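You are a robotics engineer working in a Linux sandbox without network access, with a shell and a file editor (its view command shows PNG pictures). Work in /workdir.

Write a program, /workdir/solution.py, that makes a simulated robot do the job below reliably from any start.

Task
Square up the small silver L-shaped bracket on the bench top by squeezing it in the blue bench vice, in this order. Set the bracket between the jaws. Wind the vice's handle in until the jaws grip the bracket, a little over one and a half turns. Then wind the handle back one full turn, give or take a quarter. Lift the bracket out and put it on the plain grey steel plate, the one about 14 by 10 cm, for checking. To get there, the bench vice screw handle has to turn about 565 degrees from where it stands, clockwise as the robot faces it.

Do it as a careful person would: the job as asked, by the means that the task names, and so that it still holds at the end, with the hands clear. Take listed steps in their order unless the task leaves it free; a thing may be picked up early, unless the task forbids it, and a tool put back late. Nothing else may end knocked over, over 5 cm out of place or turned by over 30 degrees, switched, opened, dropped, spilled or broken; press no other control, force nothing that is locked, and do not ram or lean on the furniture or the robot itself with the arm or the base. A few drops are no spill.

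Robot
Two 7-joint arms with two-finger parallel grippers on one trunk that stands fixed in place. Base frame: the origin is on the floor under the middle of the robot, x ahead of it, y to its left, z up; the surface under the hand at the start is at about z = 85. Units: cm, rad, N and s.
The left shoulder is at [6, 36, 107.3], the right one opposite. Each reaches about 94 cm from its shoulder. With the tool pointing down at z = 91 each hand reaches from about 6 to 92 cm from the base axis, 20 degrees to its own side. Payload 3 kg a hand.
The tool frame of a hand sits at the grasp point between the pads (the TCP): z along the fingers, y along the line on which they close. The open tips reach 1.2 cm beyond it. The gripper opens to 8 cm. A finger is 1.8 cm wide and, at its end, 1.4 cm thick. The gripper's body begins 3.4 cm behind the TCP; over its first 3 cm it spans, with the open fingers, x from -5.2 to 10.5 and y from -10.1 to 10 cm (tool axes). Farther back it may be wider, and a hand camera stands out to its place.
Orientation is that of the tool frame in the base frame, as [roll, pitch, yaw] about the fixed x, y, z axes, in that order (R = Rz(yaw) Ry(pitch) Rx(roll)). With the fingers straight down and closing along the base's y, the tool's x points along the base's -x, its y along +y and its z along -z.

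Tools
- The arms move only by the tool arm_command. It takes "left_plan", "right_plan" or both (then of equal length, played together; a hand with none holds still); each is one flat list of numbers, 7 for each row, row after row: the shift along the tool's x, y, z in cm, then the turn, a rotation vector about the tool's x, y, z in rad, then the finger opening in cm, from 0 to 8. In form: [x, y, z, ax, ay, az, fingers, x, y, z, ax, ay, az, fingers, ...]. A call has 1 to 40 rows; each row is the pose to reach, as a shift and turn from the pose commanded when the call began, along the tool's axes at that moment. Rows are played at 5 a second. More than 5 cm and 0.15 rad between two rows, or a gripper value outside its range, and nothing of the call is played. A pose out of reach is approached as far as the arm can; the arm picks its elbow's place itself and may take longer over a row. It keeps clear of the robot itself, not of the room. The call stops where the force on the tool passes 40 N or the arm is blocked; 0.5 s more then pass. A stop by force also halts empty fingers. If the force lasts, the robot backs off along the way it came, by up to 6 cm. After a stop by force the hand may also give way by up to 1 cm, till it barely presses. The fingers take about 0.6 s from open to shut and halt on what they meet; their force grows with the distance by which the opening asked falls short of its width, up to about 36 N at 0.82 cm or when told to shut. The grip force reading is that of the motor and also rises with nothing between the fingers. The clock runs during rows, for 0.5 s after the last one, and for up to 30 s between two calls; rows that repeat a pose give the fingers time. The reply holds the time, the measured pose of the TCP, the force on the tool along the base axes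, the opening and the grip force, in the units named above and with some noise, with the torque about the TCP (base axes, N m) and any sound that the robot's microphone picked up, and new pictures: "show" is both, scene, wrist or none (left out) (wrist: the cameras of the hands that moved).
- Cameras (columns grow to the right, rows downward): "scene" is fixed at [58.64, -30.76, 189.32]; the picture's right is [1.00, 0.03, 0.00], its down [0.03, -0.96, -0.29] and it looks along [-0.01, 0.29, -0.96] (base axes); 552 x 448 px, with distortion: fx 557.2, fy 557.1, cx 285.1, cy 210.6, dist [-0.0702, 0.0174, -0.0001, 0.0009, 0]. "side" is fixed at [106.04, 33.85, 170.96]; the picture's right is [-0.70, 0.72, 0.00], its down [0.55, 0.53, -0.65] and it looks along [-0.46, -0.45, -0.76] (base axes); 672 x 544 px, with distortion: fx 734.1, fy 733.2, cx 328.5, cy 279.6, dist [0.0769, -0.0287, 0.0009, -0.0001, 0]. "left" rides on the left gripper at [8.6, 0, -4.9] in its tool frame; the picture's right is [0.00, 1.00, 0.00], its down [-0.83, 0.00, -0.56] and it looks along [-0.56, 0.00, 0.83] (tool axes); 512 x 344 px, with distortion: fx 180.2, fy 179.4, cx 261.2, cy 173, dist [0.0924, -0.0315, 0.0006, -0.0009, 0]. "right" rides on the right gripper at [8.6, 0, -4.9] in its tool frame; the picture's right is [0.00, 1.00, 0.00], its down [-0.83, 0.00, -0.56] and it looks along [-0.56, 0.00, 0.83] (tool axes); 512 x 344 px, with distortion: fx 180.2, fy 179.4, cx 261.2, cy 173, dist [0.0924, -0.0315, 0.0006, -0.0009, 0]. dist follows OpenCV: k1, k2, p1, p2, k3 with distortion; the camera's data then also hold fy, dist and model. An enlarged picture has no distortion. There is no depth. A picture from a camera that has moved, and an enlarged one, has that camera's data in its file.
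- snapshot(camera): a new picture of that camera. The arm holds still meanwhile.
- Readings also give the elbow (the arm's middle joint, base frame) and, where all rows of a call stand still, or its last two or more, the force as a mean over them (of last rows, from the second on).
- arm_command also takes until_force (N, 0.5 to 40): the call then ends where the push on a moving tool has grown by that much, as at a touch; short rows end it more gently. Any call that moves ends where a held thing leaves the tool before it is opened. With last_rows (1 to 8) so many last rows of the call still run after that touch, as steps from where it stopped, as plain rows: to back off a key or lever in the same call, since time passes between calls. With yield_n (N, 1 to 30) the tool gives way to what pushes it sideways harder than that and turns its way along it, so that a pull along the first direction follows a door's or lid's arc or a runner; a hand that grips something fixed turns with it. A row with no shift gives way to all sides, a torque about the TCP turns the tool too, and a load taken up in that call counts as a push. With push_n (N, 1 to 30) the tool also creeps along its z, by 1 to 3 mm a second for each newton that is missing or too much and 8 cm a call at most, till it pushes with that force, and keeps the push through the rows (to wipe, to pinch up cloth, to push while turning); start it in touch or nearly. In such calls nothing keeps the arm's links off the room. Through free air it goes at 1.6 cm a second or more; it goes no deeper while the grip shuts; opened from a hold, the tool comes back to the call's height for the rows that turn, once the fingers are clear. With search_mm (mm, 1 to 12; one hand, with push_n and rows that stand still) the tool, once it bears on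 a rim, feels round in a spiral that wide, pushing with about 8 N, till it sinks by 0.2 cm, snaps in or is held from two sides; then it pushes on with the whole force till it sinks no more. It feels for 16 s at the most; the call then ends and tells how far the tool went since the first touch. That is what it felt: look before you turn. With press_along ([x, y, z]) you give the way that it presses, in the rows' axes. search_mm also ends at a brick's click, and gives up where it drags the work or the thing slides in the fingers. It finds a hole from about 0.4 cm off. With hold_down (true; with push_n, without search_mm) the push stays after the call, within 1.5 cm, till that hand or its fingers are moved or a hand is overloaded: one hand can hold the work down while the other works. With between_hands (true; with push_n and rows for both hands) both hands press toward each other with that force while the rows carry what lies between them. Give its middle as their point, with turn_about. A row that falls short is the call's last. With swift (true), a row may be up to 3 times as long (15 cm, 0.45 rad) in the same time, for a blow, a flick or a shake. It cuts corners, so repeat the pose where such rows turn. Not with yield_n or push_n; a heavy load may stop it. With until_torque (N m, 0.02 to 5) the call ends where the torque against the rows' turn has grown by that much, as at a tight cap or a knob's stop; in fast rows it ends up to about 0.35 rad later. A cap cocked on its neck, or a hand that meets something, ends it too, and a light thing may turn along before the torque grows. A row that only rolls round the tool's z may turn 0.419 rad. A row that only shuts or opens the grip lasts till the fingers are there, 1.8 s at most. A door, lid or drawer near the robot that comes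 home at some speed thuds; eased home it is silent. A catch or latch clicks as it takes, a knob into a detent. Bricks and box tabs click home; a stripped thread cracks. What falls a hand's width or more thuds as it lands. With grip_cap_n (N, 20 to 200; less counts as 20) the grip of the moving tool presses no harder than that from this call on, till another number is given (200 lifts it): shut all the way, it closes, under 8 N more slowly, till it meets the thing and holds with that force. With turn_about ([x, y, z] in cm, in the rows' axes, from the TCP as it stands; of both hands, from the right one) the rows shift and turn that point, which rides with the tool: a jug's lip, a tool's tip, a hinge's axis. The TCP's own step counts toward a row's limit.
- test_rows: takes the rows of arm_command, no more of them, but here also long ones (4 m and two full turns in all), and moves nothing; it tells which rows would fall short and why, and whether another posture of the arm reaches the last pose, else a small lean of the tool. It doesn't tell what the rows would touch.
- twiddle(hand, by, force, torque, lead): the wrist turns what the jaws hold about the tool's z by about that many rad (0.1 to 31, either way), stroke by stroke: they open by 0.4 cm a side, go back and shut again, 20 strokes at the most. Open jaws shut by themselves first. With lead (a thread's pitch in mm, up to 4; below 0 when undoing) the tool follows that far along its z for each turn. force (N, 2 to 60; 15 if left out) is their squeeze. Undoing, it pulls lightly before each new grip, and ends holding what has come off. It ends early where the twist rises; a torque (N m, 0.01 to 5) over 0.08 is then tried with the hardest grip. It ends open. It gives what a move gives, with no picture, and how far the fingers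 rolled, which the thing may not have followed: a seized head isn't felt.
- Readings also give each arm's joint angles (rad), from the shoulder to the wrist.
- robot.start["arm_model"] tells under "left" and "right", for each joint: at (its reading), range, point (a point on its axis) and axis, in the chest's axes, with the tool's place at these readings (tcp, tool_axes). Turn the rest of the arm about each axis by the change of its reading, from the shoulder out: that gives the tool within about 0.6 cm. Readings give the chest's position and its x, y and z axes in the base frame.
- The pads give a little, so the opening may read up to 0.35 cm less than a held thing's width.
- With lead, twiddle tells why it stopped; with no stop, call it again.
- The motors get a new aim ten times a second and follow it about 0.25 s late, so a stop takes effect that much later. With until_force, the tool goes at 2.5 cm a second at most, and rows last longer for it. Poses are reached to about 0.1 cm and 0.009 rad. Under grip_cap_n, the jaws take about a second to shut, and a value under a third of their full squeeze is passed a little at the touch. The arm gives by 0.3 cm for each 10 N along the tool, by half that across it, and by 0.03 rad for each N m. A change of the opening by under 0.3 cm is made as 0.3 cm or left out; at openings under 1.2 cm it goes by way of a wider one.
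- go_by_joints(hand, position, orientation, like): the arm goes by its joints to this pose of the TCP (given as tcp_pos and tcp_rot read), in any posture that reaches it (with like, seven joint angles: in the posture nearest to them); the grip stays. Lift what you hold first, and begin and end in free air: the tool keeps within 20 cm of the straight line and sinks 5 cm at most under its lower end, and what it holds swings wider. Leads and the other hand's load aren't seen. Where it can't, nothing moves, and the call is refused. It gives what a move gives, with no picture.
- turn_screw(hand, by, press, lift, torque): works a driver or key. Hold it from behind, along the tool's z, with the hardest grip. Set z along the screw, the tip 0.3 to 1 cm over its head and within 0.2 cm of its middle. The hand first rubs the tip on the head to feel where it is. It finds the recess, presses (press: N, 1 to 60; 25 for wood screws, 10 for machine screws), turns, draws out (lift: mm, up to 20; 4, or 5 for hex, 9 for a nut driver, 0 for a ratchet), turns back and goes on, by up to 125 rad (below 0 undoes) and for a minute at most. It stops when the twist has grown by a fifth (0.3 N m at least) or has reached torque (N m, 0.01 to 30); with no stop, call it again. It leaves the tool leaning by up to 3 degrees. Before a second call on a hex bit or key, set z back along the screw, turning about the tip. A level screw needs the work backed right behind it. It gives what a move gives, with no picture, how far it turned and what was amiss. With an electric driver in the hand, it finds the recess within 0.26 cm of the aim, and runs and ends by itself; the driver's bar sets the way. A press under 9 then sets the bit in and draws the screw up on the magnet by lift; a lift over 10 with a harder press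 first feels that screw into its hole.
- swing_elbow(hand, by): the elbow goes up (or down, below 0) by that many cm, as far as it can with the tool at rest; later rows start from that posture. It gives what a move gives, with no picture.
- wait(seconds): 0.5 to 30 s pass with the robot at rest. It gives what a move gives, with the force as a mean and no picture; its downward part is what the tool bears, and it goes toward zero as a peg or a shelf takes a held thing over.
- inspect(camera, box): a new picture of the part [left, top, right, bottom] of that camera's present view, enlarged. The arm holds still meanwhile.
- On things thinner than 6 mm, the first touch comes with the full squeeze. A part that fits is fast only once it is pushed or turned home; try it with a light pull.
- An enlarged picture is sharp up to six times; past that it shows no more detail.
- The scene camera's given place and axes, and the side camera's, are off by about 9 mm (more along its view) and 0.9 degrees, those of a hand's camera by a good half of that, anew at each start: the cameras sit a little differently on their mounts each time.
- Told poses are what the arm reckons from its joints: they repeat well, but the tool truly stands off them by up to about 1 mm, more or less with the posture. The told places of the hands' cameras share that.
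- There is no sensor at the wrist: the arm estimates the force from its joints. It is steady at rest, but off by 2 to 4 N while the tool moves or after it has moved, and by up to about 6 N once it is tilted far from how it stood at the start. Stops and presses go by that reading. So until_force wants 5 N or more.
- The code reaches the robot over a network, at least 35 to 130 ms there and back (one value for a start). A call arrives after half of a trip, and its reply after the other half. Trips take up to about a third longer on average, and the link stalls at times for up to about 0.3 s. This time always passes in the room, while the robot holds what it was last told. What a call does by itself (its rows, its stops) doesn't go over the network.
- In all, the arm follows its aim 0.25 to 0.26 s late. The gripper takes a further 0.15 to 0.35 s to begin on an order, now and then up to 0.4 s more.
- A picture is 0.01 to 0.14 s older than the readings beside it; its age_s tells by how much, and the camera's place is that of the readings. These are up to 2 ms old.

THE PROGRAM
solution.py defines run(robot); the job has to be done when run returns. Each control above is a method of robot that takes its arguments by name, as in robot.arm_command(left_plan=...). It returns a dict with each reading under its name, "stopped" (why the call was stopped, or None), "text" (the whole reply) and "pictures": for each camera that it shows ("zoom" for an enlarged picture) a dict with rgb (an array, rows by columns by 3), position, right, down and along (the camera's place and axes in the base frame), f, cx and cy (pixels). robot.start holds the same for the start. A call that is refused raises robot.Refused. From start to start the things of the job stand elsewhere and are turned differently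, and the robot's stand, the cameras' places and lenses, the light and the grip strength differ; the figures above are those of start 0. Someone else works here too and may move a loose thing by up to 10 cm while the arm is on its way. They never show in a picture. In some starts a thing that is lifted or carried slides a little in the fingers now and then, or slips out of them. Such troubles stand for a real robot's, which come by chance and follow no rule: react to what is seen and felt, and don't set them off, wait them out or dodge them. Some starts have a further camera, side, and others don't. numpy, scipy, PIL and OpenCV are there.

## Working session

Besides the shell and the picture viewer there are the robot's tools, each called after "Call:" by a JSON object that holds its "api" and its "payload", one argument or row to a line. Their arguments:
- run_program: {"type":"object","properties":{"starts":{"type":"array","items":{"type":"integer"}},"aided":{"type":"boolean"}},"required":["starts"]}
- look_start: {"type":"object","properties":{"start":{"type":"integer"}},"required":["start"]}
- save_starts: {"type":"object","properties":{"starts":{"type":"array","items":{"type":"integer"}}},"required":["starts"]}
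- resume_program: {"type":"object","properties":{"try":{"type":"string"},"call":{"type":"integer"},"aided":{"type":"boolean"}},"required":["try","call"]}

Start 0 reads:
time_s: 0.0
left_tcp_pos: [52.55, 24.55, 122.01]
left_tcp_rot: [-3.141, 0.0, 3.141]
left_ft_force: [0.0, 0.0, 0.0]
left_wrist_torque: [0.0, 0.0, 0.0]
left_finger_gap: 7.99
left_gripper_force: 0.0
left_joint angles: [0.141, -0.257, 0.087, 1.969, 0.023, 1.429, 0.223]
left_elbow: [5.81, 35.31, 139.99]
right_tcp_pos: [52.16, -21.34, 118.45]
right_tcp_rot: [3.142, 0.0, 3.141]
right_ft_force: [0.0, 0.0, 0.0]
right_wrist_torque: [0.0, 0.0, 0.0]
right_finger_gap: 7.99
right_gripper_force: 0.0
right_joint angles: [0.154, -0.248, 0.138, 2.047, 0.035, 1.339, 0.279]
right_elbow: [6.0, -34.91, 139.91]
chest position: [-0.01, -0.02, 107.32]
chest axes: [[1.0, 0.0004, 0.0], [-0.0004, 1.0, 0.0], [0.0, 0.0, 1.0]]
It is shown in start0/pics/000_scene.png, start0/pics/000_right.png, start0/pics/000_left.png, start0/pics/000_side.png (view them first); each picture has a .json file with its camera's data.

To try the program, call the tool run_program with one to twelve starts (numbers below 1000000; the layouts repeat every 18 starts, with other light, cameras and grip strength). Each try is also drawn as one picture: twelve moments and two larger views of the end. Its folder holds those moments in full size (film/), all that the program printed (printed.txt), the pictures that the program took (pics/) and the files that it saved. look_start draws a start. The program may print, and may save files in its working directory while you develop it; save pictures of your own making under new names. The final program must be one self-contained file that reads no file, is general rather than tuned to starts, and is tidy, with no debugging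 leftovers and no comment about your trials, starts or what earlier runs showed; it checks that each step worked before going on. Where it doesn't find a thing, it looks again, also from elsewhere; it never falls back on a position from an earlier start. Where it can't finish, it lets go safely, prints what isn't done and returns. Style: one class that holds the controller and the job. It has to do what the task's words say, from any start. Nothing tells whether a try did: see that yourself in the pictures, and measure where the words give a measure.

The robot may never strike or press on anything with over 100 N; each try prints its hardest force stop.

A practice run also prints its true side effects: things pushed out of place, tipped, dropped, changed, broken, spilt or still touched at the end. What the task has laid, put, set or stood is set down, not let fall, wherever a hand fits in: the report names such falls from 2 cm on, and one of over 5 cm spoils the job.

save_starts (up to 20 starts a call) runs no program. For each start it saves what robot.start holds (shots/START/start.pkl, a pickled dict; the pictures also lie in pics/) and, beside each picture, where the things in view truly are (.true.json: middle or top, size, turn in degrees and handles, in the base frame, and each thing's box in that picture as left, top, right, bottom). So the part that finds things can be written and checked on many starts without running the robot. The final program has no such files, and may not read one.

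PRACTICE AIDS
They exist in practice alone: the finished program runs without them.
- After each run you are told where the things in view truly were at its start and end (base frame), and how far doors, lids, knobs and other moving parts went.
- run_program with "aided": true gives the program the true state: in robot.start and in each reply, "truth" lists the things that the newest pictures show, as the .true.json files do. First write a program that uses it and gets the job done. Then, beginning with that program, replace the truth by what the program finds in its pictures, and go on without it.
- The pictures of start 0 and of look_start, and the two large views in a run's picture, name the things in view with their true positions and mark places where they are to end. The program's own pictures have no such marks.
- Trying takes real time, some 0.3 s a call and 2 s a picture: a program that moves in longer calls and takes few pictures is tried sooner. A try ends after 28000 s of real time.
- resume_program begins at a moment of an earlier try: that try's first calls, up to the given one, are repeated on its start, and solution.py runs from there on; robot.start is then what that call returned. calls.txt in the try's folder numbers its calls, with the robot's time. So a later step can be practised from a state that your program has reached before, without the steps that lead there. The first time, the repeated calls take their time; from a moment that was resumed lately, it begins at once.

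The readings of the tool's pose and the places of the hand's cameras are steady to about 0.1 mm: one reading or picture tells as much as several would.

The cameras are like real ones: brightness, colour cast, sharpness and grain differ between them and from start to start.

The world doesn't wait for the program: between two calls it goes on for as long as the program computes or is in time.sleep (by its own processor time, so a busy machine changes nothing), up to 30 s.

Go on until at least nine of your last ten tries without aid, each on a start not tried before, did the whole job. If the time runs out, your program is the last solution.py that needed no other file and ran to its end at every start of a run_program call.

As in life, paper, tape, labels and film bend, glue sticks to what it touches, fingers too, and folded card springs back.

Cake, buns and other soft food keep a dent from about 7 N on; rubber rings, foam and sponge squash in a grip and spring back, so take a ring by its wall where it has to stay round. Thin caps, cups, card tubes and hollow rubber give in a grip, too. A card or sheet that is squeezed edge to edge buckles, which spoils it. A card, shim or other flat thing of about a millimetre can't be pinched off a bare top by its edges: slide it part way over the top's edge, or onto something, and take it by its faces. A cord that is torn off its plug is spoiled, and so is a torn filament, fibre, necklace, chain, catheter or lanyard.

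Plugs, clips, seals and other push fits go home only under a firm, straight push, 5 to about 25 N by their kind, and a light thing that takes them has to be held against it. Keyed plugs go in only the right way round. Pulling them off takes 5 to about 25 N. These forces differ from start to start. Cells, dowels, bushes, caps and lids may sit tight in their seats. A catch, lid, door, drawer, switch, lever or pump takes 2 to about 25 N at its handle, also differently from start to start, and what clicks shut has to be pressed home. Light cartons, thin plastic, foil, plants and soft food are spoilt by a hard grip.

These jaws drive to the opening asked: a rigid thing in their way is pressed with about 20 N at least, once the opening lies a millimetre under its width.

```bash
cd /workdir; ls -laR . | head -60; cat start0/pics/*.json; nproc; python3 -c "import cv2, scipy, numpy; print(cv2.__version__, scipy.__version__, numpy.__version__)"
```

```text
.:
total 16
drwxr-xr-x  4 agent agent 4096 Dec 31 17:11 .
drwxr-xr-x 22 root  root  4096 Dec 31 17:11 ..
drwxr-xr-x  2 agent agent 4096 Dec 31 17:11 pics
drwxr-xr-x  3 agent agent 4096 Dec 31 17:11 start0

./pics:
total 8
drwxr-xr-x 2 agent agent 4096 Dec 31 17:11 .
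drwxr-xr-x 4 agent agent 4096 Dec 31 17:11 ..

./start0:
total 12
drwxr-xr-x 3 agent agent 4096 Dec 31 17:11 .
drwxr-xr-x 4 agent agent 4096 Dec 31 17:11 ..
drwxr-xr-x 2 agent agent 4096 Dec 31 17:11 pics

./start0/pics:
total 1340
drwxr-xr-x 2 agent agent   4096 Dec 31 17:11 .
drwxr-xr-x 3 agent agent   4096 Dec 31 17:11 ..
-rw-r--r-- 1 agent agent    273 Jan  1  1970 000_left.json
-rw-r--r-- 1 agent agent 235903 Jan  1  1970 000_left.png
-rw-r--r-- 1 agent agent    274 Jan  1  1970 000_right.json
-rw-r--r-- 1 agent agent 280817 Jan  1  1970 000_right.png
-rw-r--r-- 1 agent agent    272 Jan  1  1970 000_scene.json
-rw-r--r-- 1 agent agent 366949 Jan  1  1970 000_scene.png
-rw-r--r-- 1 agent agent    274 Jan  1  1970 000_side.json
-rw-r--r-- 1 agent agent 458266 Jan  1  1970 000_side.png
{"position": [43.87, 24.52, 126.84], "right": [-0.0009, 1.0, -0.001], "down": [0.8274, 0.0013, 0.5616], "along": [0.5616, -0.0003, -0.8274], "f": 180.2, "cx": 261.2, "cy": 173.0, "fy": 179.4, "dist": [0.0924, -0.0315, 0.0006, -0.0009, 0], "model": "radial", "age_s": 0.032}{"position": [43.52, -21.3, 123.27], "right": [-0.0011, 1.0, -0.0015], "down": [0.8275, 0.0017, 0.5615], "along": [0.5615, -0.0006, -0.8275], "f": 180.2, "cx": 261.2, "cy": 173.0, "fy": 179.4, "dist": [0.0924, -0.0315, 0.0006, -0.0009, 0], "model": "radial", "age_s": 0.046}{"position": [58.64, -30.76, 189.32], "right": [0.9996, 0.028, 0.0], "down": [0.0268, -0.9576, -0.2869], "along": [-0.008, 0.2868, -0.958], "f": 557.2, "cx": 285.1, "cy": 210.6, "fy": 557.1, "dist": [-0.0702, 0.0174, -0.0001, 0.0009, 0], "model": "radial", "age_s": 0.072}{"position": [106.04, 33.85, 170.96], "right": [-0.698, 0.7161, 0.0], "down": [0.5467, 0.5328, -0.6459], "along": [-0.4626, -0.4509, -0.7634], "f": 734.1, "cx": 328.5, "cy": 279.6, "fy":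 733.2, "dist": [0.0769, -0.0287, 0.0009, -0.0001, 0], "model": "radial", "age_s": 0.11}2
4.12.0 1.16.1 2.3.5
```

View /workdir/start0/pics/000_scene.png

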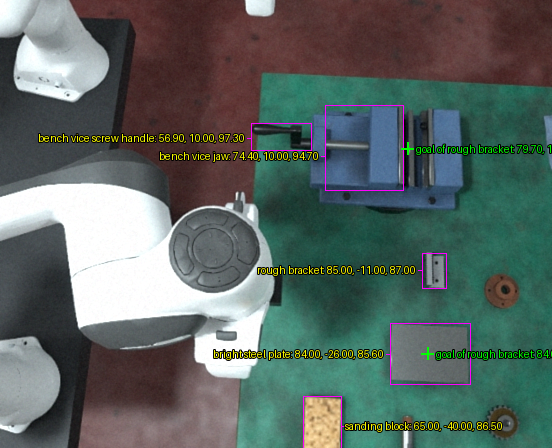

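View /workdir/start0/pics/000_side.png

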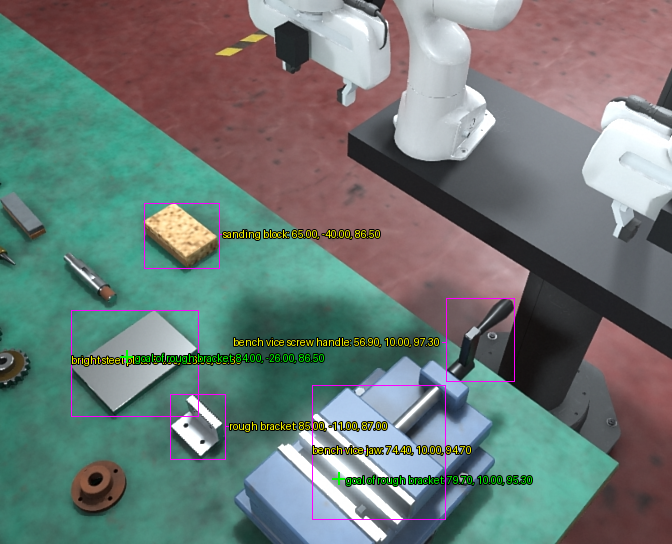

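View /workdir/start0/pics/000_right.png

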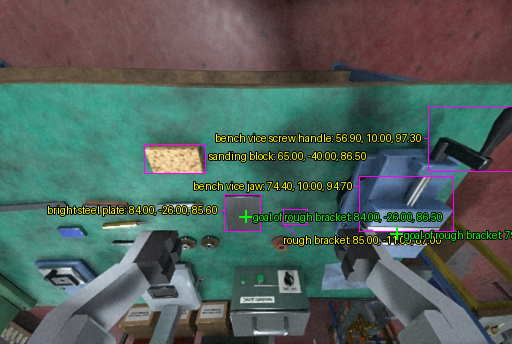

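View /workdir/start0/pics/000_left.png

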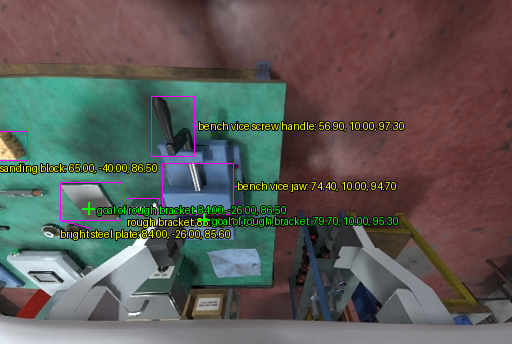

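Call:
{"api": "save_starts", "payload": {
  "starts": [0,1,2,3,4,5,6,7,8,9,10,11,12,13,14,15,16,17]
}}

```text
shots/0: start.pkl, pics/000_scene.true.json, pics/000_right.true.json, pics/000_left.true.json, pics/000_side.true.json
shots/1: start.pkl, pics/000_scene.true.json, pics/000_right.true.json, pics/000_left.true.json, pics/000_side.true.json
shots/2: start.pkl, pics/000_scene.true.json, pics/000_right.true.json, pics/000_left.true.json, pics/000_side.true.json
shots/3: start.pkl, pics/000_scene.true.json, pics/000_right.true.json, pics/000_left.true.json, pics/000_side.true.json
shots/4: start.pkl, pics/000_scene.true.json, pics/000_right.true.json, pics/000_left.true.json, pics/000_side.true.json
shots/5: start.pkl, pics/000_scene.true.json, pics/000_right.true.json, pics/000_left.true.json, pics/000_side.true.json
shots/6: start.pkl, pics/000_scene.true.json, pics/000_right.true.json, pics/000_left.true.json, pics/000_side.true.json
shots/7: start.pkl, pics/000_scene.true.json, pics/000_right.true.json, pics/000_left.true.json, pics/000_side.true.json
shots/8: start.pkl, pics/000_scene.true.json, pics/000_right.true.json, pics/000_left.true.json, pics/000_side.true.json
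shots/9: start.pkl, pics/000_scene.true.json, pics/000_right.true.json, pics/000_left.true.json, pics/000_side.true.json
shots/10: start.pkl, pics/000_scene.true.json, pics/000_right.true.json, pics/000_left.true.json, pics/000_side.true.json
shots/11: start.pkl, pics/000_scene.true.json, pics/000_right.true.json, pics/000_left.true.json, pics/000_side.true.json
shots/12: start.pkl, pics/000_scene.true.json, pics/000_right.true.json, pics/000_left.true.json, pics/000_side.true.json
shots/13: start.pkl, pics/000_scene.true.json, pics/000_right.true.json, pics/000_left.true.json, pics/000_side.true.json
shots/14: start.pkl, pics/000_scene.true.json, pics/000_right.true.json, pics/000_left.true.json, pics/000_side.true.json
shots/15: start.pkl, pics/000_scene.true.json, pics/000_right.true.json, pics/000_left.true.json, pics/000_side.true.json
shots/16: start.pkl, pics/000_scene.true.json, pics/000_right.true.json, pics/000_left.true.json, pics/000_side.true.json
shots/17: start.pkl, pics/000_scene.true.json, pics/000_right.true.json, pics/000_left.true.json, pics/000_side.true.json
```

```bash
cd /workdir; ls; ls shots/0 shots/0/pics; cat shots/0/pics/*scene.true.json
```

```text
pics
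shots
start0
shots/0:
pics
start.pkl

shots/0/pics:
000_left.json
000_left.png
000_left.true.json
000_right.json
000_right.png
000_right.true.json
000_scene.json
000_scene.png
000_scene.true.json
000_side.json
000_side.png
000_side.true.json
{"time_s": 0.0, "things": [{"name": "rough bracket", "centre": [85.0, -11.0, 87.0], "size": [6.0, 4.0, 4.0], "yaw": 90.0, "tilt": 0, "foot_top_z": [85.0, 89.0], "box": [422, 253, 446, 288]}, {"name": "bench vice", "top": [79.7, 10.0, 95.3], "size": [6.8, 4.6], "yaw": -90.0}, {"name": "bench vice screw handle", "centre": [56.9, 10.0, 97.3], "handles": [[52.8, 10.0, 100.0]], "moves": "turns", "axis": [1.0, 0.0, 0.0], "pivot": [61.0, 10.0, 94.5], "now": -0.0, "shut_open": [0.0, 360.0], "box": [251, 123, 311, 150]}, {"name": "bright steel plate", "centre": [84.0, -26.0, 85.6], "size": [14.0, 10.0, 1.2], "yaw": -180.0, "tilt": 0, "foot_top_z": [85.0, 86.2], "box": [390, 323, 470, 384]}, {"name": "bench vice jaw", "centre": [74.4, 10.0, 94.7], "moves": "slides", "axis": [1.0, 0.0, 0.0], "now": -0.0, "shut_open": [1.1, -5.0], "box": [325, 105, 403, 190]}, {"name": "sanding block", "centre": [65.0, -40.0, 86.5], "size": [11.0, 6.2, 3.0], "yaw": 90.0, "tilt": 0, "foot_top_z": [85.0, 88.0], "box": [303, 396, 341, 453]}]}
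```

```bash
cd /workdir; cat > summ.py <<'E'
import pickle, json, glob, numpy as np
for s in range(18):
    st=pickle.load(open(f'shots/{s}/start.pkl','rb'))
    if s==0:
        print({k:(v if k not in('pictures',) else {c:{a:(b if a!='rgb' else b.shape) for a,b in p.items()} for c,p in v.items()}) for k,v in st.items()})
    th={}
    for f in glob.glob(f'shots/{s}/pics/*.true.json'):
        for t in json.load(open(f))['things']: th[t['name']]=t
    print('---',s,list(st['pictures']), st['left_tcp_pos'],st['right_tcp_pos'],st['chest position'], st['pictures']['scene']['position'])
    for n,t in th.items():
        print('   ',n,{k:v for k,v in t.items() if k not in('name','box','moves','tilt')})
E
python3 summ.py
```

```text
{'stopped': None, 'text': 'time_s: 0.0\nleft_tcp_pos: [52.55, 24.55, 122.01]\nleft_tcp_rot: [-3.141, 0.0, 3.141]\nleft_ft_force: [0.0, 0.0, 0.0]\nleft_wrist_torque: [0.0, 0.0, 0.0]\nleft_finger_gap: 7.99\nleft_gripper_force: 0.0\nleft_joint angles: [0.141, -0.257, 0.087, 1.969, 0.023, 1.429, 0.223]\nleft_elbow: [5.81, 35.31, 139.99]\nright_tcp_pos: [52.16, -21.34, 118.45]\nright_tcp_rot: [3.142, 0.0, 3.141]\nright_ft_force: [0.0, 0.0, 0.0]\nright_wrist_torque: [0.0, 0.0, 0.0]\nright_finger_gap: 7.99\nright_gripper_force: 0.0\nright_joint angles: [0.154, -0.248, 0.138, 2.047, 0.035, 1.339, 0.279]\nright_elbow: [6.0, -34.91, 139.91]\nchest position: [-0.01, -0.02, 107.32]\nchest axes: [[1.0, 0.0004, 0.0], [-0.0004, 1.0, 0.0], [0.0, 0.0, 1.0]]', 'time_s': 0.0, 'left_tcp_pos': [52.55, 24.55, 122.01], 'left_tcp_rot': [-3.141, 0.0, 3.141], 'left_ft_force': [0.0, 0.0, 0.0], 'left_wrist_torque': [0.0, 0.0, 0.0], 'left_finger_gap': 7.99, 'left_gripper_force': 0.0, 'left_joint angles': [0.141, -0.257, 0.087, 1.969, 0.023, 1.429, 0.223], 'left_elbow': [5.81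, 35.31, 139.99], 'right_tcp_pos': [52.16, -21.34, 118.45], 'right_tcp_rot': [3.142, 0.0, 3.141], 'right_ft_force': [0.0, 0.0, 0.0], 'right_wrist_torque': [0.0, 0.0, 0.0], 'right_finger_gap': 7.99, 'right_gripper_force': 0.0, 'right_joint angles': [0.154, -0.248, 0.138, 2.047, 0.035, 1.339, 0.279], 'right_elbow': [6.0, -34.91, 139.91], 'chest position': [-0.01, -0.02, 107.32], 'chest axes': [[1.0, 0.0004, 0.0], [-0.0004, 1.0, 0.0], [0.0, 0.0, 1.0]], 'pictures': {'scene': {'position': array([ 58.64, -30.76, 189.32]), 'right': array([0.9996, 0.028 , 0.    ]), 'down': array([ 0.0268, -0.9576, -0.2869]), 'along': array([-0.008 ,  0.2868, -0.958 ]), 'f': 557.2, 'cx': 285.1, 'cy': 210.6, 'fy': 557.1, 'dist': array([-0.0702,  0.0174, -0.0001,  0.0009,  0.    ]), 'model': 'radial', 'age_s': 0.072, 'rgb': (448, 552, 3)}, 'right': {'position': array([ 43.52, -21.3 , 123.27]), 'right': array([-0.0011,  1.    , -0.0015]), 'down': array([0.8275, 0.0017, 0.5615]), 'along': array([ 5.615e-01, -6.000e-04, -8.275e-01]), 'f': 180.2, 'cx': 261.2, 'cy': 173.0, 'fy': 179.4, 'dist': array([ 0.0924, -0.0315,  0.0006, -0.0009,  0.    ]), 'model': 'radial', 'age_s': 0.046, 'rgb': (344, 512, 3)}, 'left': {'position': array([ 43.87,  24.52, 126.84]), 'right': array([-9.e-04,  1.e+00, -1.e-03]), 'down': array([0.8274, 0.0013, 0.5616]), 'along': array([ 5.616e-01, -3.000e-04, -8.274e-01]), 'f': 180.2, 'cx': 261.2, 'cy': 173.0, 'fy': 179.4, 'dist': array([ 0.0924, -0.0315,  0.0006, -0.0009,  0.    ]), 'model': 'radial', 'age_s': 0.032, 'rgb': (344, 512, 3)}, 'side': {'position': array([106.04,  33.85, 170.96]), 'right': array([-0.698 ,  0.7161,  0.    ]), 'down': array([ 0.5467,  0.5328, -0.6459]), 'along': array([-0.4626, -0.4509, -0.7634]), 'f': 734.1, 'cx': 328.5, 'cy': 279.6, 'fy': 733.2, 'dist':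 array([ 0.0769, -0.0287,  0.0009, -0.0001,  0.    ]), 'model': 'radial', 'age_s': 0.11, 'rgb': (544, 672, 3)}}, 'arm_model': {'left': {'at': [0.14137, -0.25744, 0.08779, 1.96838, 0.02251, 1.42995, 0.22323], 'range': [[-2.86234, 2.86234], [-1.72788, 1.72788], [-2.86234, 2.86234], [0.10472, 3.03687], [-2.86234, 2.86234], [-0.57596, 3.12414], [-3.64774, 2.07694]], 'point': [[6.0, 36.0, 0.0], [6.0, 36.0, 0.0], [-1.96, 37.13, 30.56], [5.8, 35.3, 32.65], [43.97, 26.45, 35.42], [43.97, 26.45, 35.42], [52.55, 24.5, 24.71]], 'axis': [[0.0, 0.0, -1.0], [0.1409, 0.99, 0.0], [0.252, -0.0359, -0.9671], [0.2243, 0.9743, 0.0223], [-0.9655, 0.219, 0.1407], [0.2212, 0.9752, 0.0001], [0.0002, -0.0001, 1.0]], 'slides': [False, False, False, False, False, False, False], 'tcp': [52.55, 24.51, 14.71], 'tool_axes': [[-1.0, -0.0001, 0.0002], [-0.0001, 1.0, 0.0001], [-0.0002, 0.0001, -1.0]]}, 'right': {'at': [0.15324, -0.24749, 0.13771, 2.04762, 0.03421, 1.33937, 0.27873], 'range': [[-2.86234, 2.86234], [-1.72788, 1.72788], [-2.86234, 2.86234], [0.10472, 3.03687], [-2.86234, 2.86234], [-0.57596, 3.12414], [-3.64774, 2.07694]], 'point': [[6.0, -36.0, 0.0], [6.0, -36.0, 0.0], [-1.65, -37.18, 30.64], [6.01, -34.85, 32.64], [43.68, -23.76, 31.86], [43.68, -23.76, 31.86], [52.14, -21.34, 21.16]], 'axis': [[0.0, 0.0, 1.0], [-0.1527, 0.9883, 0.0], [-0.2421, -0.0374, 0.9695], [-0.2829, 0.9586, -0.0336], [0.9357, 0.2681, -0.2293], [-0.2755, 0.9613, -0.0003], [0.0, -0.0003, -1.0]], 'slides': [False, False, False, False, False, False, False], 'tcp': [52.14, -21.35, 11.16], 'tool_axes': [[-1.0, -0.0004, 0.0], [-0.0004, 1.0, -0.0003], [0.0, -0.0003, -1.0]]}}}
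--- 0 ['scene', 'right', 'left', 'side'] [52.55, 24.55, 122.01] [52.16, -21.34, 118.45] [-0.01, -0.02, 107.32] [ 58.64 -30.76 189.32]
    rough bracket {'centre': [85.0, -11.0, 87.0], 'size': [6.0, 4.0, 4.0], 'yaw': 90.0, 'foot_top_z': [85.0, 89.0]}
    bench vice {'top': [79.7, 10.0, 95.3], 'size': [6.8, 4.6], 'yaw': -90.0}
    bench vice screw handle {'centre': [56.9, 10.0, 97.3], 'handles': [[52.8, 10.0, 100.0]], 'axis': [1.0, 0.0, 0.0], 'pivot': [61.0, 10.0, 94.5], 'now': -0.0, 'shut_open': [0.0, 360.0]}
    bright steel plate {'centre': [84.0, -26.0, 85.6], 'size': [14.0, 10.0, 1.2], 'yaw': -180.0, 'foot_top_z': [85.0, 86.2]}
    bench vice jaw {'centre': [74.4, 10.0, 94.7], 'axis': [1.0, 0.0, 0.0], 'now': -0.0, 'shut_open': [1.1, -5.0]}
    sanding block {'centre': [65.0, -40.0, 86.5], 'size': [11.0, 6.2, 3.0], 'yaw': 90.0, 'foot_top_z': [85.0, 88.0]}
--- 1 ['scene', 'right', 'left', 'side'] [51.2, 30.6, 120.13] [61.3, -24.89, 118.9] [0.0, 0.01, 107.3] [ 46.83  18.21 228.59]
    rough bracket {'centre': [85.0, -11.0, 87.0], 'size': [6.0, 4.0, 4.0], 'yaw': 90.0, 'foot_top_z': [85.0, 89.0]}
    bench vice {'top': [79.7, 10.0, 95.3], 'size': [6.8, 4.6], 'yaw': -90.0}
    bench vice screw handle {'centre': [56.9, 10.0, 97.3], 'handles': [[52.8, 10.0, 100.0]], 'axis': [1.0, 0.0, 0.0], 'pivot': [61.0, 10.0, 94.5], 'now': -0.0, 'shut_open': [0.0, 360.0]}
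    bright steel plate {'centre': [84.0, -26.0, 85.6], 'size': [14.0, 10.0, 1.2], 'yaw': -180.0, 'foot_top_z': [85.0, 86.2]}
    sanding block {'centre': [65.0, -40.0, 86.5], 'size': [11.0, 6.2, 3.0], 'yaw': 90.0, 'foot_top_z': [85.0, 88.0]}
    bench vice jaw {'centre': [74.4, 10.0, 94.7], 'axis': [1.0, 0.0, 0.0], 'now': -0.0, 'shut_open': [1.1, -5.0]}
    rusty shaft {'centre': [80.0, -43.0, 86.1], 'size': [12.0, 2.1, 2.1], 'yaw': 90.0, 'foot_top_z': [85.0, 87.1]}
--- 2 ['scene', 'right', 'left', 'side'] [57.4, 25.82, 119.48] [53.13, -16.9, 115.24] [-0.02, 0.0, 107.31] [ 47.02  -0.89 228.44]
    rough bracket {'centre': [85.0, -11.0, 87.0], 'size': [6.0, 4.0, 4.0], 'yaw': 90.0, 'foot_top_z': [85.0, 89.0]}
    bench vice {'top': [79.7, 10.0, 95.3], 'size': [6.8, 4.6], 'yaw': -90.0}
    bench vice screw handle {'centre': [56.9, 10.0, 97.3], 'handles': [[52.8, 10.0, 100.0]], 'axis': [1.0, 0.0, 0.0], 'pivot': [61.0, 10.0, 94.5], 'now': -0.0, 'shut_open': [0.0, 360.0]}
    bright steel plate {'centre': [84.0, -26.0, 85.6], 'size': [14.0, 10.0, 1.2], 'yaw': 180.0, 'foot_top_z': [85.0, 86.2]}
    bench vice jaw {'centre': [74.4, 10.0, 94.7], 'axis': [1.0, 0.0, 0.0], 'now': -0.0, 'shut_open': [1.1, -5.0]}
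    sanding block {'centre': [65.0, -40.0, 86.5], 'size': [11.0, 6.2, 3.0], 'yaw': 90.0, 'foot_top_z': [85.0, 88.0]}
--- 3 ['scene', 'right', 'left', 'side'] [62.01, 30.12, 115.13] [62.0, -18.04, 113.74] [0.01, 0.01, 107.3] [ 41.04  20.89 190.95]
    rough bracket {'centre': [85.0, -11.0, 87.0], 'size': [6.0, 4.0, 4.0], 'yaw': 90.0, 'foot_top_z': [85.0, 89.0]}
    bench vice {'top': [79.7, 10.0, 95.3], 'size': [6.8, 4.6], 'yaw': -90.0}
    bench vice screw handle {'centre': [56.9, 10.0, 97.3], 'handles': [[52.8, 10.0, 100.0]], 'axis': [1.0, 0.0, 0.0], 'pivot': [61.0, 10.0, 94.5], 'now': -0.0, 'shut_open': [0.0, 360.0]}
    bright steel plate {'centre': [84.0, -26.0, 85.6], 'size': [14.0, 10.0, 1.2], 'yaw': -180.0, 'foot_top_z': [85.0, 86.2]}
    bench vice jaw {'centre': [74.4, 10.0, 94.7], 'axis': [1.0, 0.0, 0.0], 'now': -0.0, 'shut_open': [1.1, -5.0]}
    sanding block {'centre': [65.0, -40.0, 86.5], 'size': [11.0, 6.2, 3.0], 'yaw': 90.0, 'foot_top_z': [85.0, 88.0]}
    rusty shaft {'centre': [80.0, -43.0, 86.1], 'size': [12.0, 2.1, 2.1], 'yaw': 90.0, 'foot_top_z': [85.0, 87.1]}
--- 4 ['scene', 'right', 'left', 'side'] [61.94, 27.29, 115.34] [63.5, -19.86, 121.22] [-0.01, -0.02, 107.3] [ 35.75  17.55 189.2 ]
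    rough bracket {'centre': [85.0, -11.0, 87.0], 'size': [6.0, 4.0, 4.0], 'yaw': 90.0, 'foot_top_z': [85.0, 89.0]}
    bench vice {'top': [79.7, 10.0, 95.3], 'size': [6.8, 4.6], 'yaw': -90.0}
    bench vice screw handle {'centre': [56.9, 10.0, 97.3], 'handles': [[52.8, 10.0, 100.0]], 'axis': [1.0, 0.0, 0.0], 'pivot': [61.0, 10.0, 94.5], 'now': -0.0, 'shut_open': [0.0, 360.0]}
    bright steel plate {'centre': [84.0, -26.0, 85.6], 'size': [14.0, 10.0, 1.2], 'yaw': 180.0, 'foot_top_z': [85.0, 86.2]}
    bench vice jaw {'centre': [74.4, 10.0, 94.7], 'axis': [1.0, 0.0, 0.0], 'now': -0.0, 'shut_open': [1.1, -5.0]}
    sanding block {'centre': [65.0, -40.0, 86.5], 'size': [11.0, 6.2, 3.0], 'yaw': 90.0, 'foot_top_z': [85.0, 88.0]}
--- 5 ['scene', 'right', 'left', 'side'] [57.08, 19.69, 120.97] [62.6, -25.78, 115.13] [-0.0, 0.01, 107.29] [ 75.09 -31.15 188.21]
    rough bracket {'centre': [80.0, -16.0, 87.0], 'size': [6.0, 4.0, 4.0], 'yaw': 90.0, 'foot_top_z': [85.0, 89.0]}
    bench vice {'top': [74.7, 5.0, 95.3], 'size': [6.8, 4.6], 'yaw': -90.0}
    bench vice screw handle {'centre': [51.9, 5.0, 97.3], 'handles': [[47.8, 5.0, 100.0]], 'axis': [1.0, 0.0, 0.0], 'pivot': [56.0, 5.0, 94.5], 'now': -0.0, 'shut_open': [0.0, 360.0]}
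    bright steel plate {'centre': [79.0, -31.0, 85.6], 'size': [14.0, 10.0, 1.2], 'yaw': -180.0, 'foot_top_z': [85.0, 86.2]}
    bench vice jaw {'centre': [69.4, 5.0, 94.7], 'axis': [1.0, 0.0, 0.0], 'now': -0.0, 'shut_open': [1.1, -5.0]}
    sanding block {'centre': [60.0, -45.0, 86.5], 'size': [11.0, 6.2, 3.0], 'yaw': 90.0, 'foot_top_z': [85.0, 88.0]}
    rusty shaft {'centre': [75.0, -48.0, 86.1], 'size': [12.0, 2.1, 2.1], 'yaw': 90.0, 'foot_top_z': [85.0, 87.1]}
    rusty flange {'centre': [93.0, -19.0, 86.2], 'size': [6.4, 6.4, 2.4], 'yaw': 90.0, 'foot_top_z': [85.0, 87.4]}
    oily gear {'centre': [92.0, -42.5, 86.2], 'size': [6.0, 6.0, 2.4], 'yaw': 99.0, 'foot_top_z': [85.0, 87.4]}
--- 6 ['scene', 'right', 'left', 'side'] [50.69, 22.71, 117.19] [59.25, -25.07, 123.28] [-0.0, 0.0, 107.29] [ 77.2  -44.45 220.39]
    rough bracket {'centre': [85.0, -11.0, 87.0], 'size': [6.0, 4.0, 4.0], 'yaw': 90.0, 'foot_top_z': [85.0, 89.0]}
    bench vice {'top': [79.7, 10.0, 95.3], 'size': [6.8, 4.6], 'yaw': -90.0}
    bench vice screw handle {'centre': [56.9, 10.0, 97.3], 'handles': [[52.8, 10.0, 100.0]], 'axis': [1.0, 0.0, 0.0], 'pivot': [61.0, 10.0, 94.5], 'now': -0.0, 'shut_open': [0.0, 360.0]}
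    bright steel plate {'centre': [84.0, -26.0, 85.6], 'size': [14.0, 10.0, 1.2], 'yaw': -180.0, 'foot_top_z': [85.0, 86.2]}
    bench vice jaw {'centre': [74.4, 10.0, 94.7], 'axis': [1.0, 0.0, 0.0], 'now': -0.0, 'shut_open': [1.1, -5.0]}
    sanding block {'centre': [65.0, -40.0, 86.5], 'size': [11.0, 6.2, 3.0], 'yaw': 90.0, 'foot_top_z': [85.0, 88.0]}
--- 7 ['scene', 'right', 'left', 'side'] [47.89, 30.11, 123.72] [64.33, -20.12, 118.7] [-0.01, -0.01, 107.3] [ 78.99 -22.43 189.55]
    rough bracket {'centre': [90.0, -6.0, 87.0], 'size': [6.0, 4.0, 4.0], 'yaw': 90.0, 'foot_top_z': [85.0, 89.0]}
    bench vice {'top': [84.7, 15.0, 95.3], 'size': [6.8, 4.6], 'yaw': -90.0}
    bench vice screw handle {'centre': [61.9, 15.0, 97.3], 'handles': [[57.8, 15.0, 100.0]], 'axis': [1.0, 0.0, 0.0], 'pivot': [66.0, 15.0, 94.5], 'now': -0.0, 'shut_open': [0.0, 360.0]}
    bright steel plate {'centre': [89.0, -21.0, 85.6], 'size': [14.0, 10.0, 1.2], 'yaw': -180.0, 'foot_top_z': [85.0, 86.2]}
    sanding block {'centre': [70.0, -35.0, 86.5], 'size': [11.0, 6.2, 3.0], 'yaw': 90.0, 'foot_top_z': [85.0, 88.0]}
    rusty shaft {'centre': [85.0, -38.0, 86.1], 'size': [12.0, 2.1, 2.1], 'yaw': 90.0, 'foot_top_z': [85.0, 87.1]}
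--- 8 ['scene', 'right', 'left', 'side'] [44.25, 33.2, 116.21] [63.0, -10.98, 121.18] [-0.01, 0.01, 107.29] [ 79.87 -21.86 187.32]
    rough bracket {'centre': [80.0, -6.0, 87.0], 'size': [6.0, 4.0, 4.0], 'yaw': 90.0, 'foot_top_z': [85.0, 89.0]}
    bench vice {'top': [74.7, 15.0, 95.3], 'size': [6.8, 4.6], 'yaw': -90.0}
    bench vice screw handle {'centre': [51.9, 15.0, 97.3], 'handles': [[47.8, 15.0, 100.0]], 'axis': [1.0, 0.0, 0.0], 'pivot': [56.0, 15.0, 94.5], 'now': -0.0, 'shut_open': [0.0, 360.0]}
    bright steel plate {'centre': [79.0, -21.0, 85.6], 'size': [14.0, 10.0, 1.2], 'yaw': -180.0, 'foot_top_z': [85.0, 86.2]}
    bench vice jaw {'centre': [69.4, 15.0, 94.7], 'axis': [1.0, 0.0, 0.0], 'now': -0.0, 'shut_open': [1.1, -5.0]}
    sanding block {'centre': [60.0, -35.0, 86.5], 'size': [11.0, 6.2, 3.0], 'yaw': 90.0, 'foot_top_z': [85.0, 88.0]}
--- 9 ['scene', 'right', 'left', 'side'] [52.47, 27.76, 123.17] [51.56, -15.17, 114.64] [-0.01, -0.0, 107.31] [ 78.7  -28.96 188.56]
    rough bracket {'centre': [85.0, -11.0, 87.0], 'size': [6.0, 4.0, 4.0], 'yaw': 90.0, 'foot_top_z': [85.0, 89.0]}
    bench vice {'top': [79.7, 10.0, 95.3], 'size': [6.8, 4.6], 'yaw': -90.0}
    bench vice screw handle {'centre': [56.9, 10.0, 97.3], 'handles': [[52.8, 10.0, 100.0]], 'axis': [1.0, 0.0, 0.0], 'pivot': [61.0, 10.0, 94.5], 'now': -0.0, 'shut_open': [0.0, 360.0]}
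    bright steel plate {'centre': [84.0, -26.0, 85.6], 'size': [14.0, 10.0, 1.2], 'yaw': 180.0, 'foot_top_z': [85.0, 86.2]}
    bench vice jaw {'centre': [74.4, 10.0, 94.7], 'axis': [1.0, 0.0, 0.0], 'now': -0.0, 'shut_open': [1.1, -5.0]}
    sanding block {'centre': [65.0, -40.0, 86.5], 'size': [11.0, 6.2, 3.0], 'yaw': 90.0, 'foot_top_z': [85.0, 88.0]}
--- 10 ['scene', 'right', 'left', 'side'] [52.48, 30.14, 118.79] [56.85, -11.35, 119.74] [-0.01, 0.01, 107.3] [ 89.71 -23.16 186.42]
    rough bracket {'centre': [90.0, -6.0, 87.0], 'size': [6.0, 4.0, 4.0], 'yaw': 90.0, 'foot_top_z': [85.0, 89.0]}
    bench vice {'top': [84.7, 15.0, 95.3], 'size': [6.8, 4.6], 'yaw': -90.0}
    bench vice screw handle {'centre': [61.9, 15.0, 97.3], 'handles': [[57.8, 15.0, 100.0]], 'axis': [1.0, 0.0, 0.0], 'pivot': [66.0, 15.0, 94.5], 'now': -0.0, 'shut_open': [0.0, 360.0]}
    bright steel plate {'centre': [89.0, -21.0, 85.6], 'size': [14.0, 10.0, 1.2], 'yaw': 180.0, 'foot_top_z': [85.0, 86.2]}
    bench vice jaw {'centre': [79.4, 15.0, 94.7], 'axis': [1.0, 0.0, 0.0], 'now': -0.0, 'shut_open': [1.1, -5.0]}
    sanding block {'centre': [70.0, -35.0, 86.5], 'size': [11.0, 6.2, 3.0], 'yaw': 90.0, 'foot_top_z': [85.0, 88.0]}
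--- 11 ['scene', 'right', 'left', 'side'] [51.03, 29.34, 113.21] [57.59, -16.47, 120.44] [0.0, -0.01, 107.3] [ 51.97  33.49 225.17]
    rough bracket {'centre': [85.0, -11.0, 87.0], 'size': [6.0, 4.0, 4.0], 'yaw': 90.0, 'foot_top_z': [85.0, 89.0]}
    bench vice {'top': [79.7, 10.0, 95.3], 'size': [6.8, 4.6], 'yaw': -90.0}
    bench vice screw handle {'centre': [56.9, 10.0, 97.3], 'handles': [[52.8, 10.0, 100.0]], 'axis': [1.0, 0.0, 0.0], 'pivot': [61.0, 10.0, 94.5], 'now': -0.0, 'shut_open': [0.0, 360.0]}
    bright steel plate {'centre': [84.0, -26.0, 85.6], 'size': [14.0, 10.0, 1.2], 'yaw': -180.0, 'foot_top_z': [85.0, 86.2]}
    bench vice jaw {'centre': [74.4, 10.0, 94.7], 'axis': [1.0, 0.0, 0.0], 'now': -0.0, 'shut_open': [1.1, -5.0]}
    sanding block {'centre': [65.0, -40.0, 86.5], 'size': [11.0, 6.2, 3.0], 'yaw': 90.0, 'foot_top_z': [85.0, 88.0]}
--- 12 ['scene', 'right', 'left', 'side'] [51.99, 30.13, 115.59] [59.74, -15.08, 116.95] [0.01, 0.0, 107.3] [ 56.35  30.49 189.98]
    rough bracket {'centre': [85.0, -11.0, 87.0], 'size': [6.0, 4.0, 4.0], 'yaw': 90.0, 'foot_top_z': [85.0, 89.0]}
    bench vice {'top': [79.7, 10.0, 95.3], 'size': [6.8, 4.6], 'yaw': -90.0}
    bench vice screw handle {'centre': [56.9, 10.0, 97.3], 'handles': [[52.8, 10.0, 100.0]], 'axis': [1.0, 0.0, 0.0], 'pivot': [61.0, 10.0, 94.5], 'now': -0.0, 'shut_open': [0.0, 360.0]}
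    bright steel plate {'centre': [84.0, -26.0, 85.6], 'size': [14.0, 10.0, 1.2], 'yaw': -180.0, 'foot_top_z': [85.0, 86.2]}
    bench vice jaw {'centre': [74.4, 10.0, 94.7], 'axis': [1.0, 0.0, 0.0], 'now': -0.0, 'shut_open': [1.1, -5.0]}
    sanding block {'centre': [65.0, -40.0, 86.5], 'size': [11.0, 6.2, 3.0], 'yaw': 90.0, 'foot_top_z': [85.0, 88.0]}
--- 13 ['scene', 'right', 'left', 'side'] [48.03, 26.11, 121.85] [48.89, -23.17, 115.24] [0.0, -0.01, 107.3] [ 63.17  30.95 187.67]
    rough bracket {'centre': [85.0, -11.0, 87.0], 'size': [6.0, 4.0, 4.0], 'yaw': 90.0, 'foot_top_z': [85.0, 89.0]}
    bench vice {'top': [79.7, 10.0, 95.3], 'size': [6.8, 4.6], 'yaw': -90.0}
    bench vice screw handle {'centre': [56.9, 10.0, 97.3], 'handles': [[52.8, 10.0, 100.0]], 'axis': [1.0, 0.0, 0.0], 'pivot': [61.0, 10.0, 94.5], 'now': -0.0, 'shut_open': [0.0, 360.0]}
    bright steel plate {'centre': [84.0, -26.0, 85.6], 'size': [14.0, 10.0, 1.2], 'yaw': -180.0, 'foot_top_z': [85.0, 86.2]}
    sanding block {'centre': [65.0, -40.0, 86.5], 'size': [11.0, 6.2, 3.0], 'yaw': 90.0, 'foot_top_z': [85.0, 88.0]}
    bench vice jaw {'centre': [74.4, 10.0, 94.7], 'axis': [1.0, 0.0, 0.0], 'now': -0.0, 'shut_open': [1.1, -5.0]}
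--- 14 ['scene', 'right', 'left', 'side'] [58.47, 27.01, 115.29] [58.33, -18.71, 118.5] [0.0, 0.0, 107.29] [ 45.01  10.23 192.44]
    rough bracket {'centre': [85.0, -11.0, 87.0], 'size': [6.0, 4.0, 4.0], 'yaw': 90.0, 'foot_top_z': [85.0, 89.0]}
    bench vice {'top': [79.7, 10.0, 95.3], 'size': [6.8, 4.6], 'yaw': -90.0}
    bench vice screw handle {'centre': [56.9, 10.0, 97.3], 'handles': [[52.8, 10.0, 100.0]], 'axis': [1.0, 0.0, 0.0], 'pivot': [61.0, 10.0, 94.5], 'now': -0.0, 'shut_open': [0.0, 360.0]}
    bright steel plate {'centre': [84.0, -26.0, 85.6], 'size': [14.0, 10.0, 1.2], 'yaw': 180.0, 'foot_top_z': [85.0, 86.2]}
    bench vice jaw {'centre': [74.4, 10.0, 94.7], 'axis': [1.0, 0.0, 0.0], 'now': -0.0, 'shut_open': [1.1, -5.0]}
    sanding block {'centre': [65.0, -40.0, 86.5], 'size': [11.0, 6.2, 3.0], 'yaw': 90.0, 'foot_top_z': [85.0, 88.0]}
--- 15 ['scene', 'right', 'left', 'side'] [61.23, 28.02, 117.95] [61.32, -18.24, 122.05] [0.0, -0.0, 107.3] [ 65.51  28.64 189.37]
    rough bracket {'centre': [85.0, -11.0, 87.0], 'size': [6.0, 4.0, 4.0], 'yaw': 90.0, 'foot_top_z': [85.0, 89.0]}
    bench vice {'top': [79.7, 10.0, 95.3], 'size': [6.8, 4.6], 'yaw': -90.0}
    bench vice screw handle {'centre': [56.9, 10.0, 97.3], 'handles': [[52.8, 10.0, 100.0]], 'axis': [1.0, 0.0, 0.0], 'pivot': [61.0, 10.0, 94.5], 'now': -0.0, 'shut_open': [0.0, 360.0]}
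    bright steel plate {'centre': [84.0, -26.0, 85.6], 'size': [14.0, 10.0, 1.2], 'yaw': -180.0, 'foot_top_z': [85.0, 86.2]}
    bench vice jaw {'centre': [74.4, 10.0, 94.7], 'axis': [1.0, 0.0, 0.0], 'now': -0.0, 'shut_open': [1.1, -5.0]}
    sanding block {'centre': [65.0, -40.0, 86.5], 'size': [11.0, 6.2, 3.0], 'yaw': 90.0, 'foot_top_z': [85.0, 88.0]}
--- 16 ['scene', 'right', 'left', 'side'] [52.25, 20.76, 115.31] [51.59, -20.7, 120.34] [0.02, 0.0, 107.29] [ 37.55   4.75 225.2 ]
    rough bracket {'centre': [85.0, -11.0, 87.0], 'size': [6.0, 4.0, 4.0], 'yaw': 90.0, 'foot_top_z': [85.0, 89.0]}
    bench vice {'top': [79.7, 10.0, 95.3], 'size': [6.8, 4.6], 'yaw': -90.0}
    bench vice screw handle {'centre': [56.9, 10.0, 97.3], 'handles': [[52.8, 10.0, 100.0]], 'axis': [1.0, 0.0, 0.0], 'pivot': [61.0, 10.0, 94.5], 'now': -0.0, 'shut_open': [0.0, 360.0]}
    bright steel plate {'centre': [84.0, -26.0, 85.6], 'size': [14.0, 10.0, 1.2], 'yaw': -180.0, 'foot_top_z': [85.0, 86.2]}
    bench vice jaw {'centre': [74.4, 10.0, 94.7], 'axis': [1.0, 0.0, 0.0], 'now': -0.0, 'shut_open': [1.1, -5.0]}
    sanding block {'centre': [65.0, -40.0, 86.5], 'size': [11.0, 6.2, 3.0], 'yaw': 90.0, 'foot_top_z': [85.0, 88.0]}
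--- 17 ['scene', 'right', 'left', 'side'] [43.52, 30.56, 117.91] [60.38, -13.77, 122.44] [-0.03, -0.03, 107.29] [ 73.43  34.17 187.6 ]
    rough bracket {'centre': [90.0, -6.0, 87.0], 'size': [6.0, 4.0, 4.0], 'yaw': 90.0, 'foot_top_z': [85.0, 89.0]}
    bench vice {'top': [84.7, 15.0, 95.3], 'size': [6.8, 4.6], 'yaw': -90.0}
    bench vice screw handle {'centre': [61.9, 15.0, 97.3], 'handles': [[57.8, 15.0, 100.0]], 'axis': [1.0, 0.0, 0.0], 'pivot': [66.0, 15.0, 94.5], 'now': -0.0, 'shut_open': [0.0, 360.0]}
    bright steel plate {'centre': [89.0, -21.0, 85.6], 'size': [14.0, 10.0, 1.2], 'yaw': -180.0, 'foot_top_z': [85.0, 86.2]}
    sanding block {'centre': [70.0, -35.0, 86.5], 'size': [11.0, 6.2, 3.0], 'yaw': 90.0, 'foot_top_z': [85.0, 88.0]}
    bench vice jaw {'centre': [79.4, 15.0, 94.7], 'axis': [1.0, 0.0, 0.0], 'now': -0.0, 'shut_open': [1.1, -5.0]}
```

```bash
cd /workdir; mkdir -p v; cat > mont.py <<'E'
import pickle, numpy as np, cv2
def mont(ims, cols):
    h=max(i.shape[0] for i in ims); w=max(i.shape[1] for i in ims)
    rows=(len(ims)+cols-1)//cols
    M=np.zeros((rows*h,cols*w,3),np.uint8)
    for k,i in enumerate(ims):
        M[k//cols*h:k//cols*h+i.shape[0],k%cols*w:k%cols*w+i.shape[1]]=i
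    return M
if __name__=='__main__':
    for cam in ['scene']:
        ims=[pickle.load(open(f'shots/{s}/start.pkl','rb'))['pictures'][cam]['rgb'] for s in range(18)]
        print([i.shape for i in ims])
        cv2.imwrite(f'v/{cam}_a.png',mont(ims[:9],3)[...,::-1])
        cv2.imwrite(f'v/{cam}_b.png',mont(ims[9:],3)[...,::-1])
    st=pickle.load(open('shots/0/start.pkl','rb'))
    im=st['pictures']['side']['rgb'][280:544,150:530]
    cv2.imwrite('v/side0.png',cv2.resize(im,None,fx=3.5,fy=3.5,interpolation=cv2.INTER_CUBIC)[...,::-1])
E
python3 mont.py
```

```text
[(448, 552, 3), (448, 552, 3), (448, 552, 3), (448, 552, 3), (448, 552, 3), (448, 552, 3), (448, 552, 3), (448, 552, 3), (448, 552, 3), (448, 552, 3), (448, 552, 3), (448, 552, 3), (448, 552, 3), (448, 552, 3), (448, 552, 3), (448, 552, 3), (448, 552, 3), (448, 552, 3)]
```

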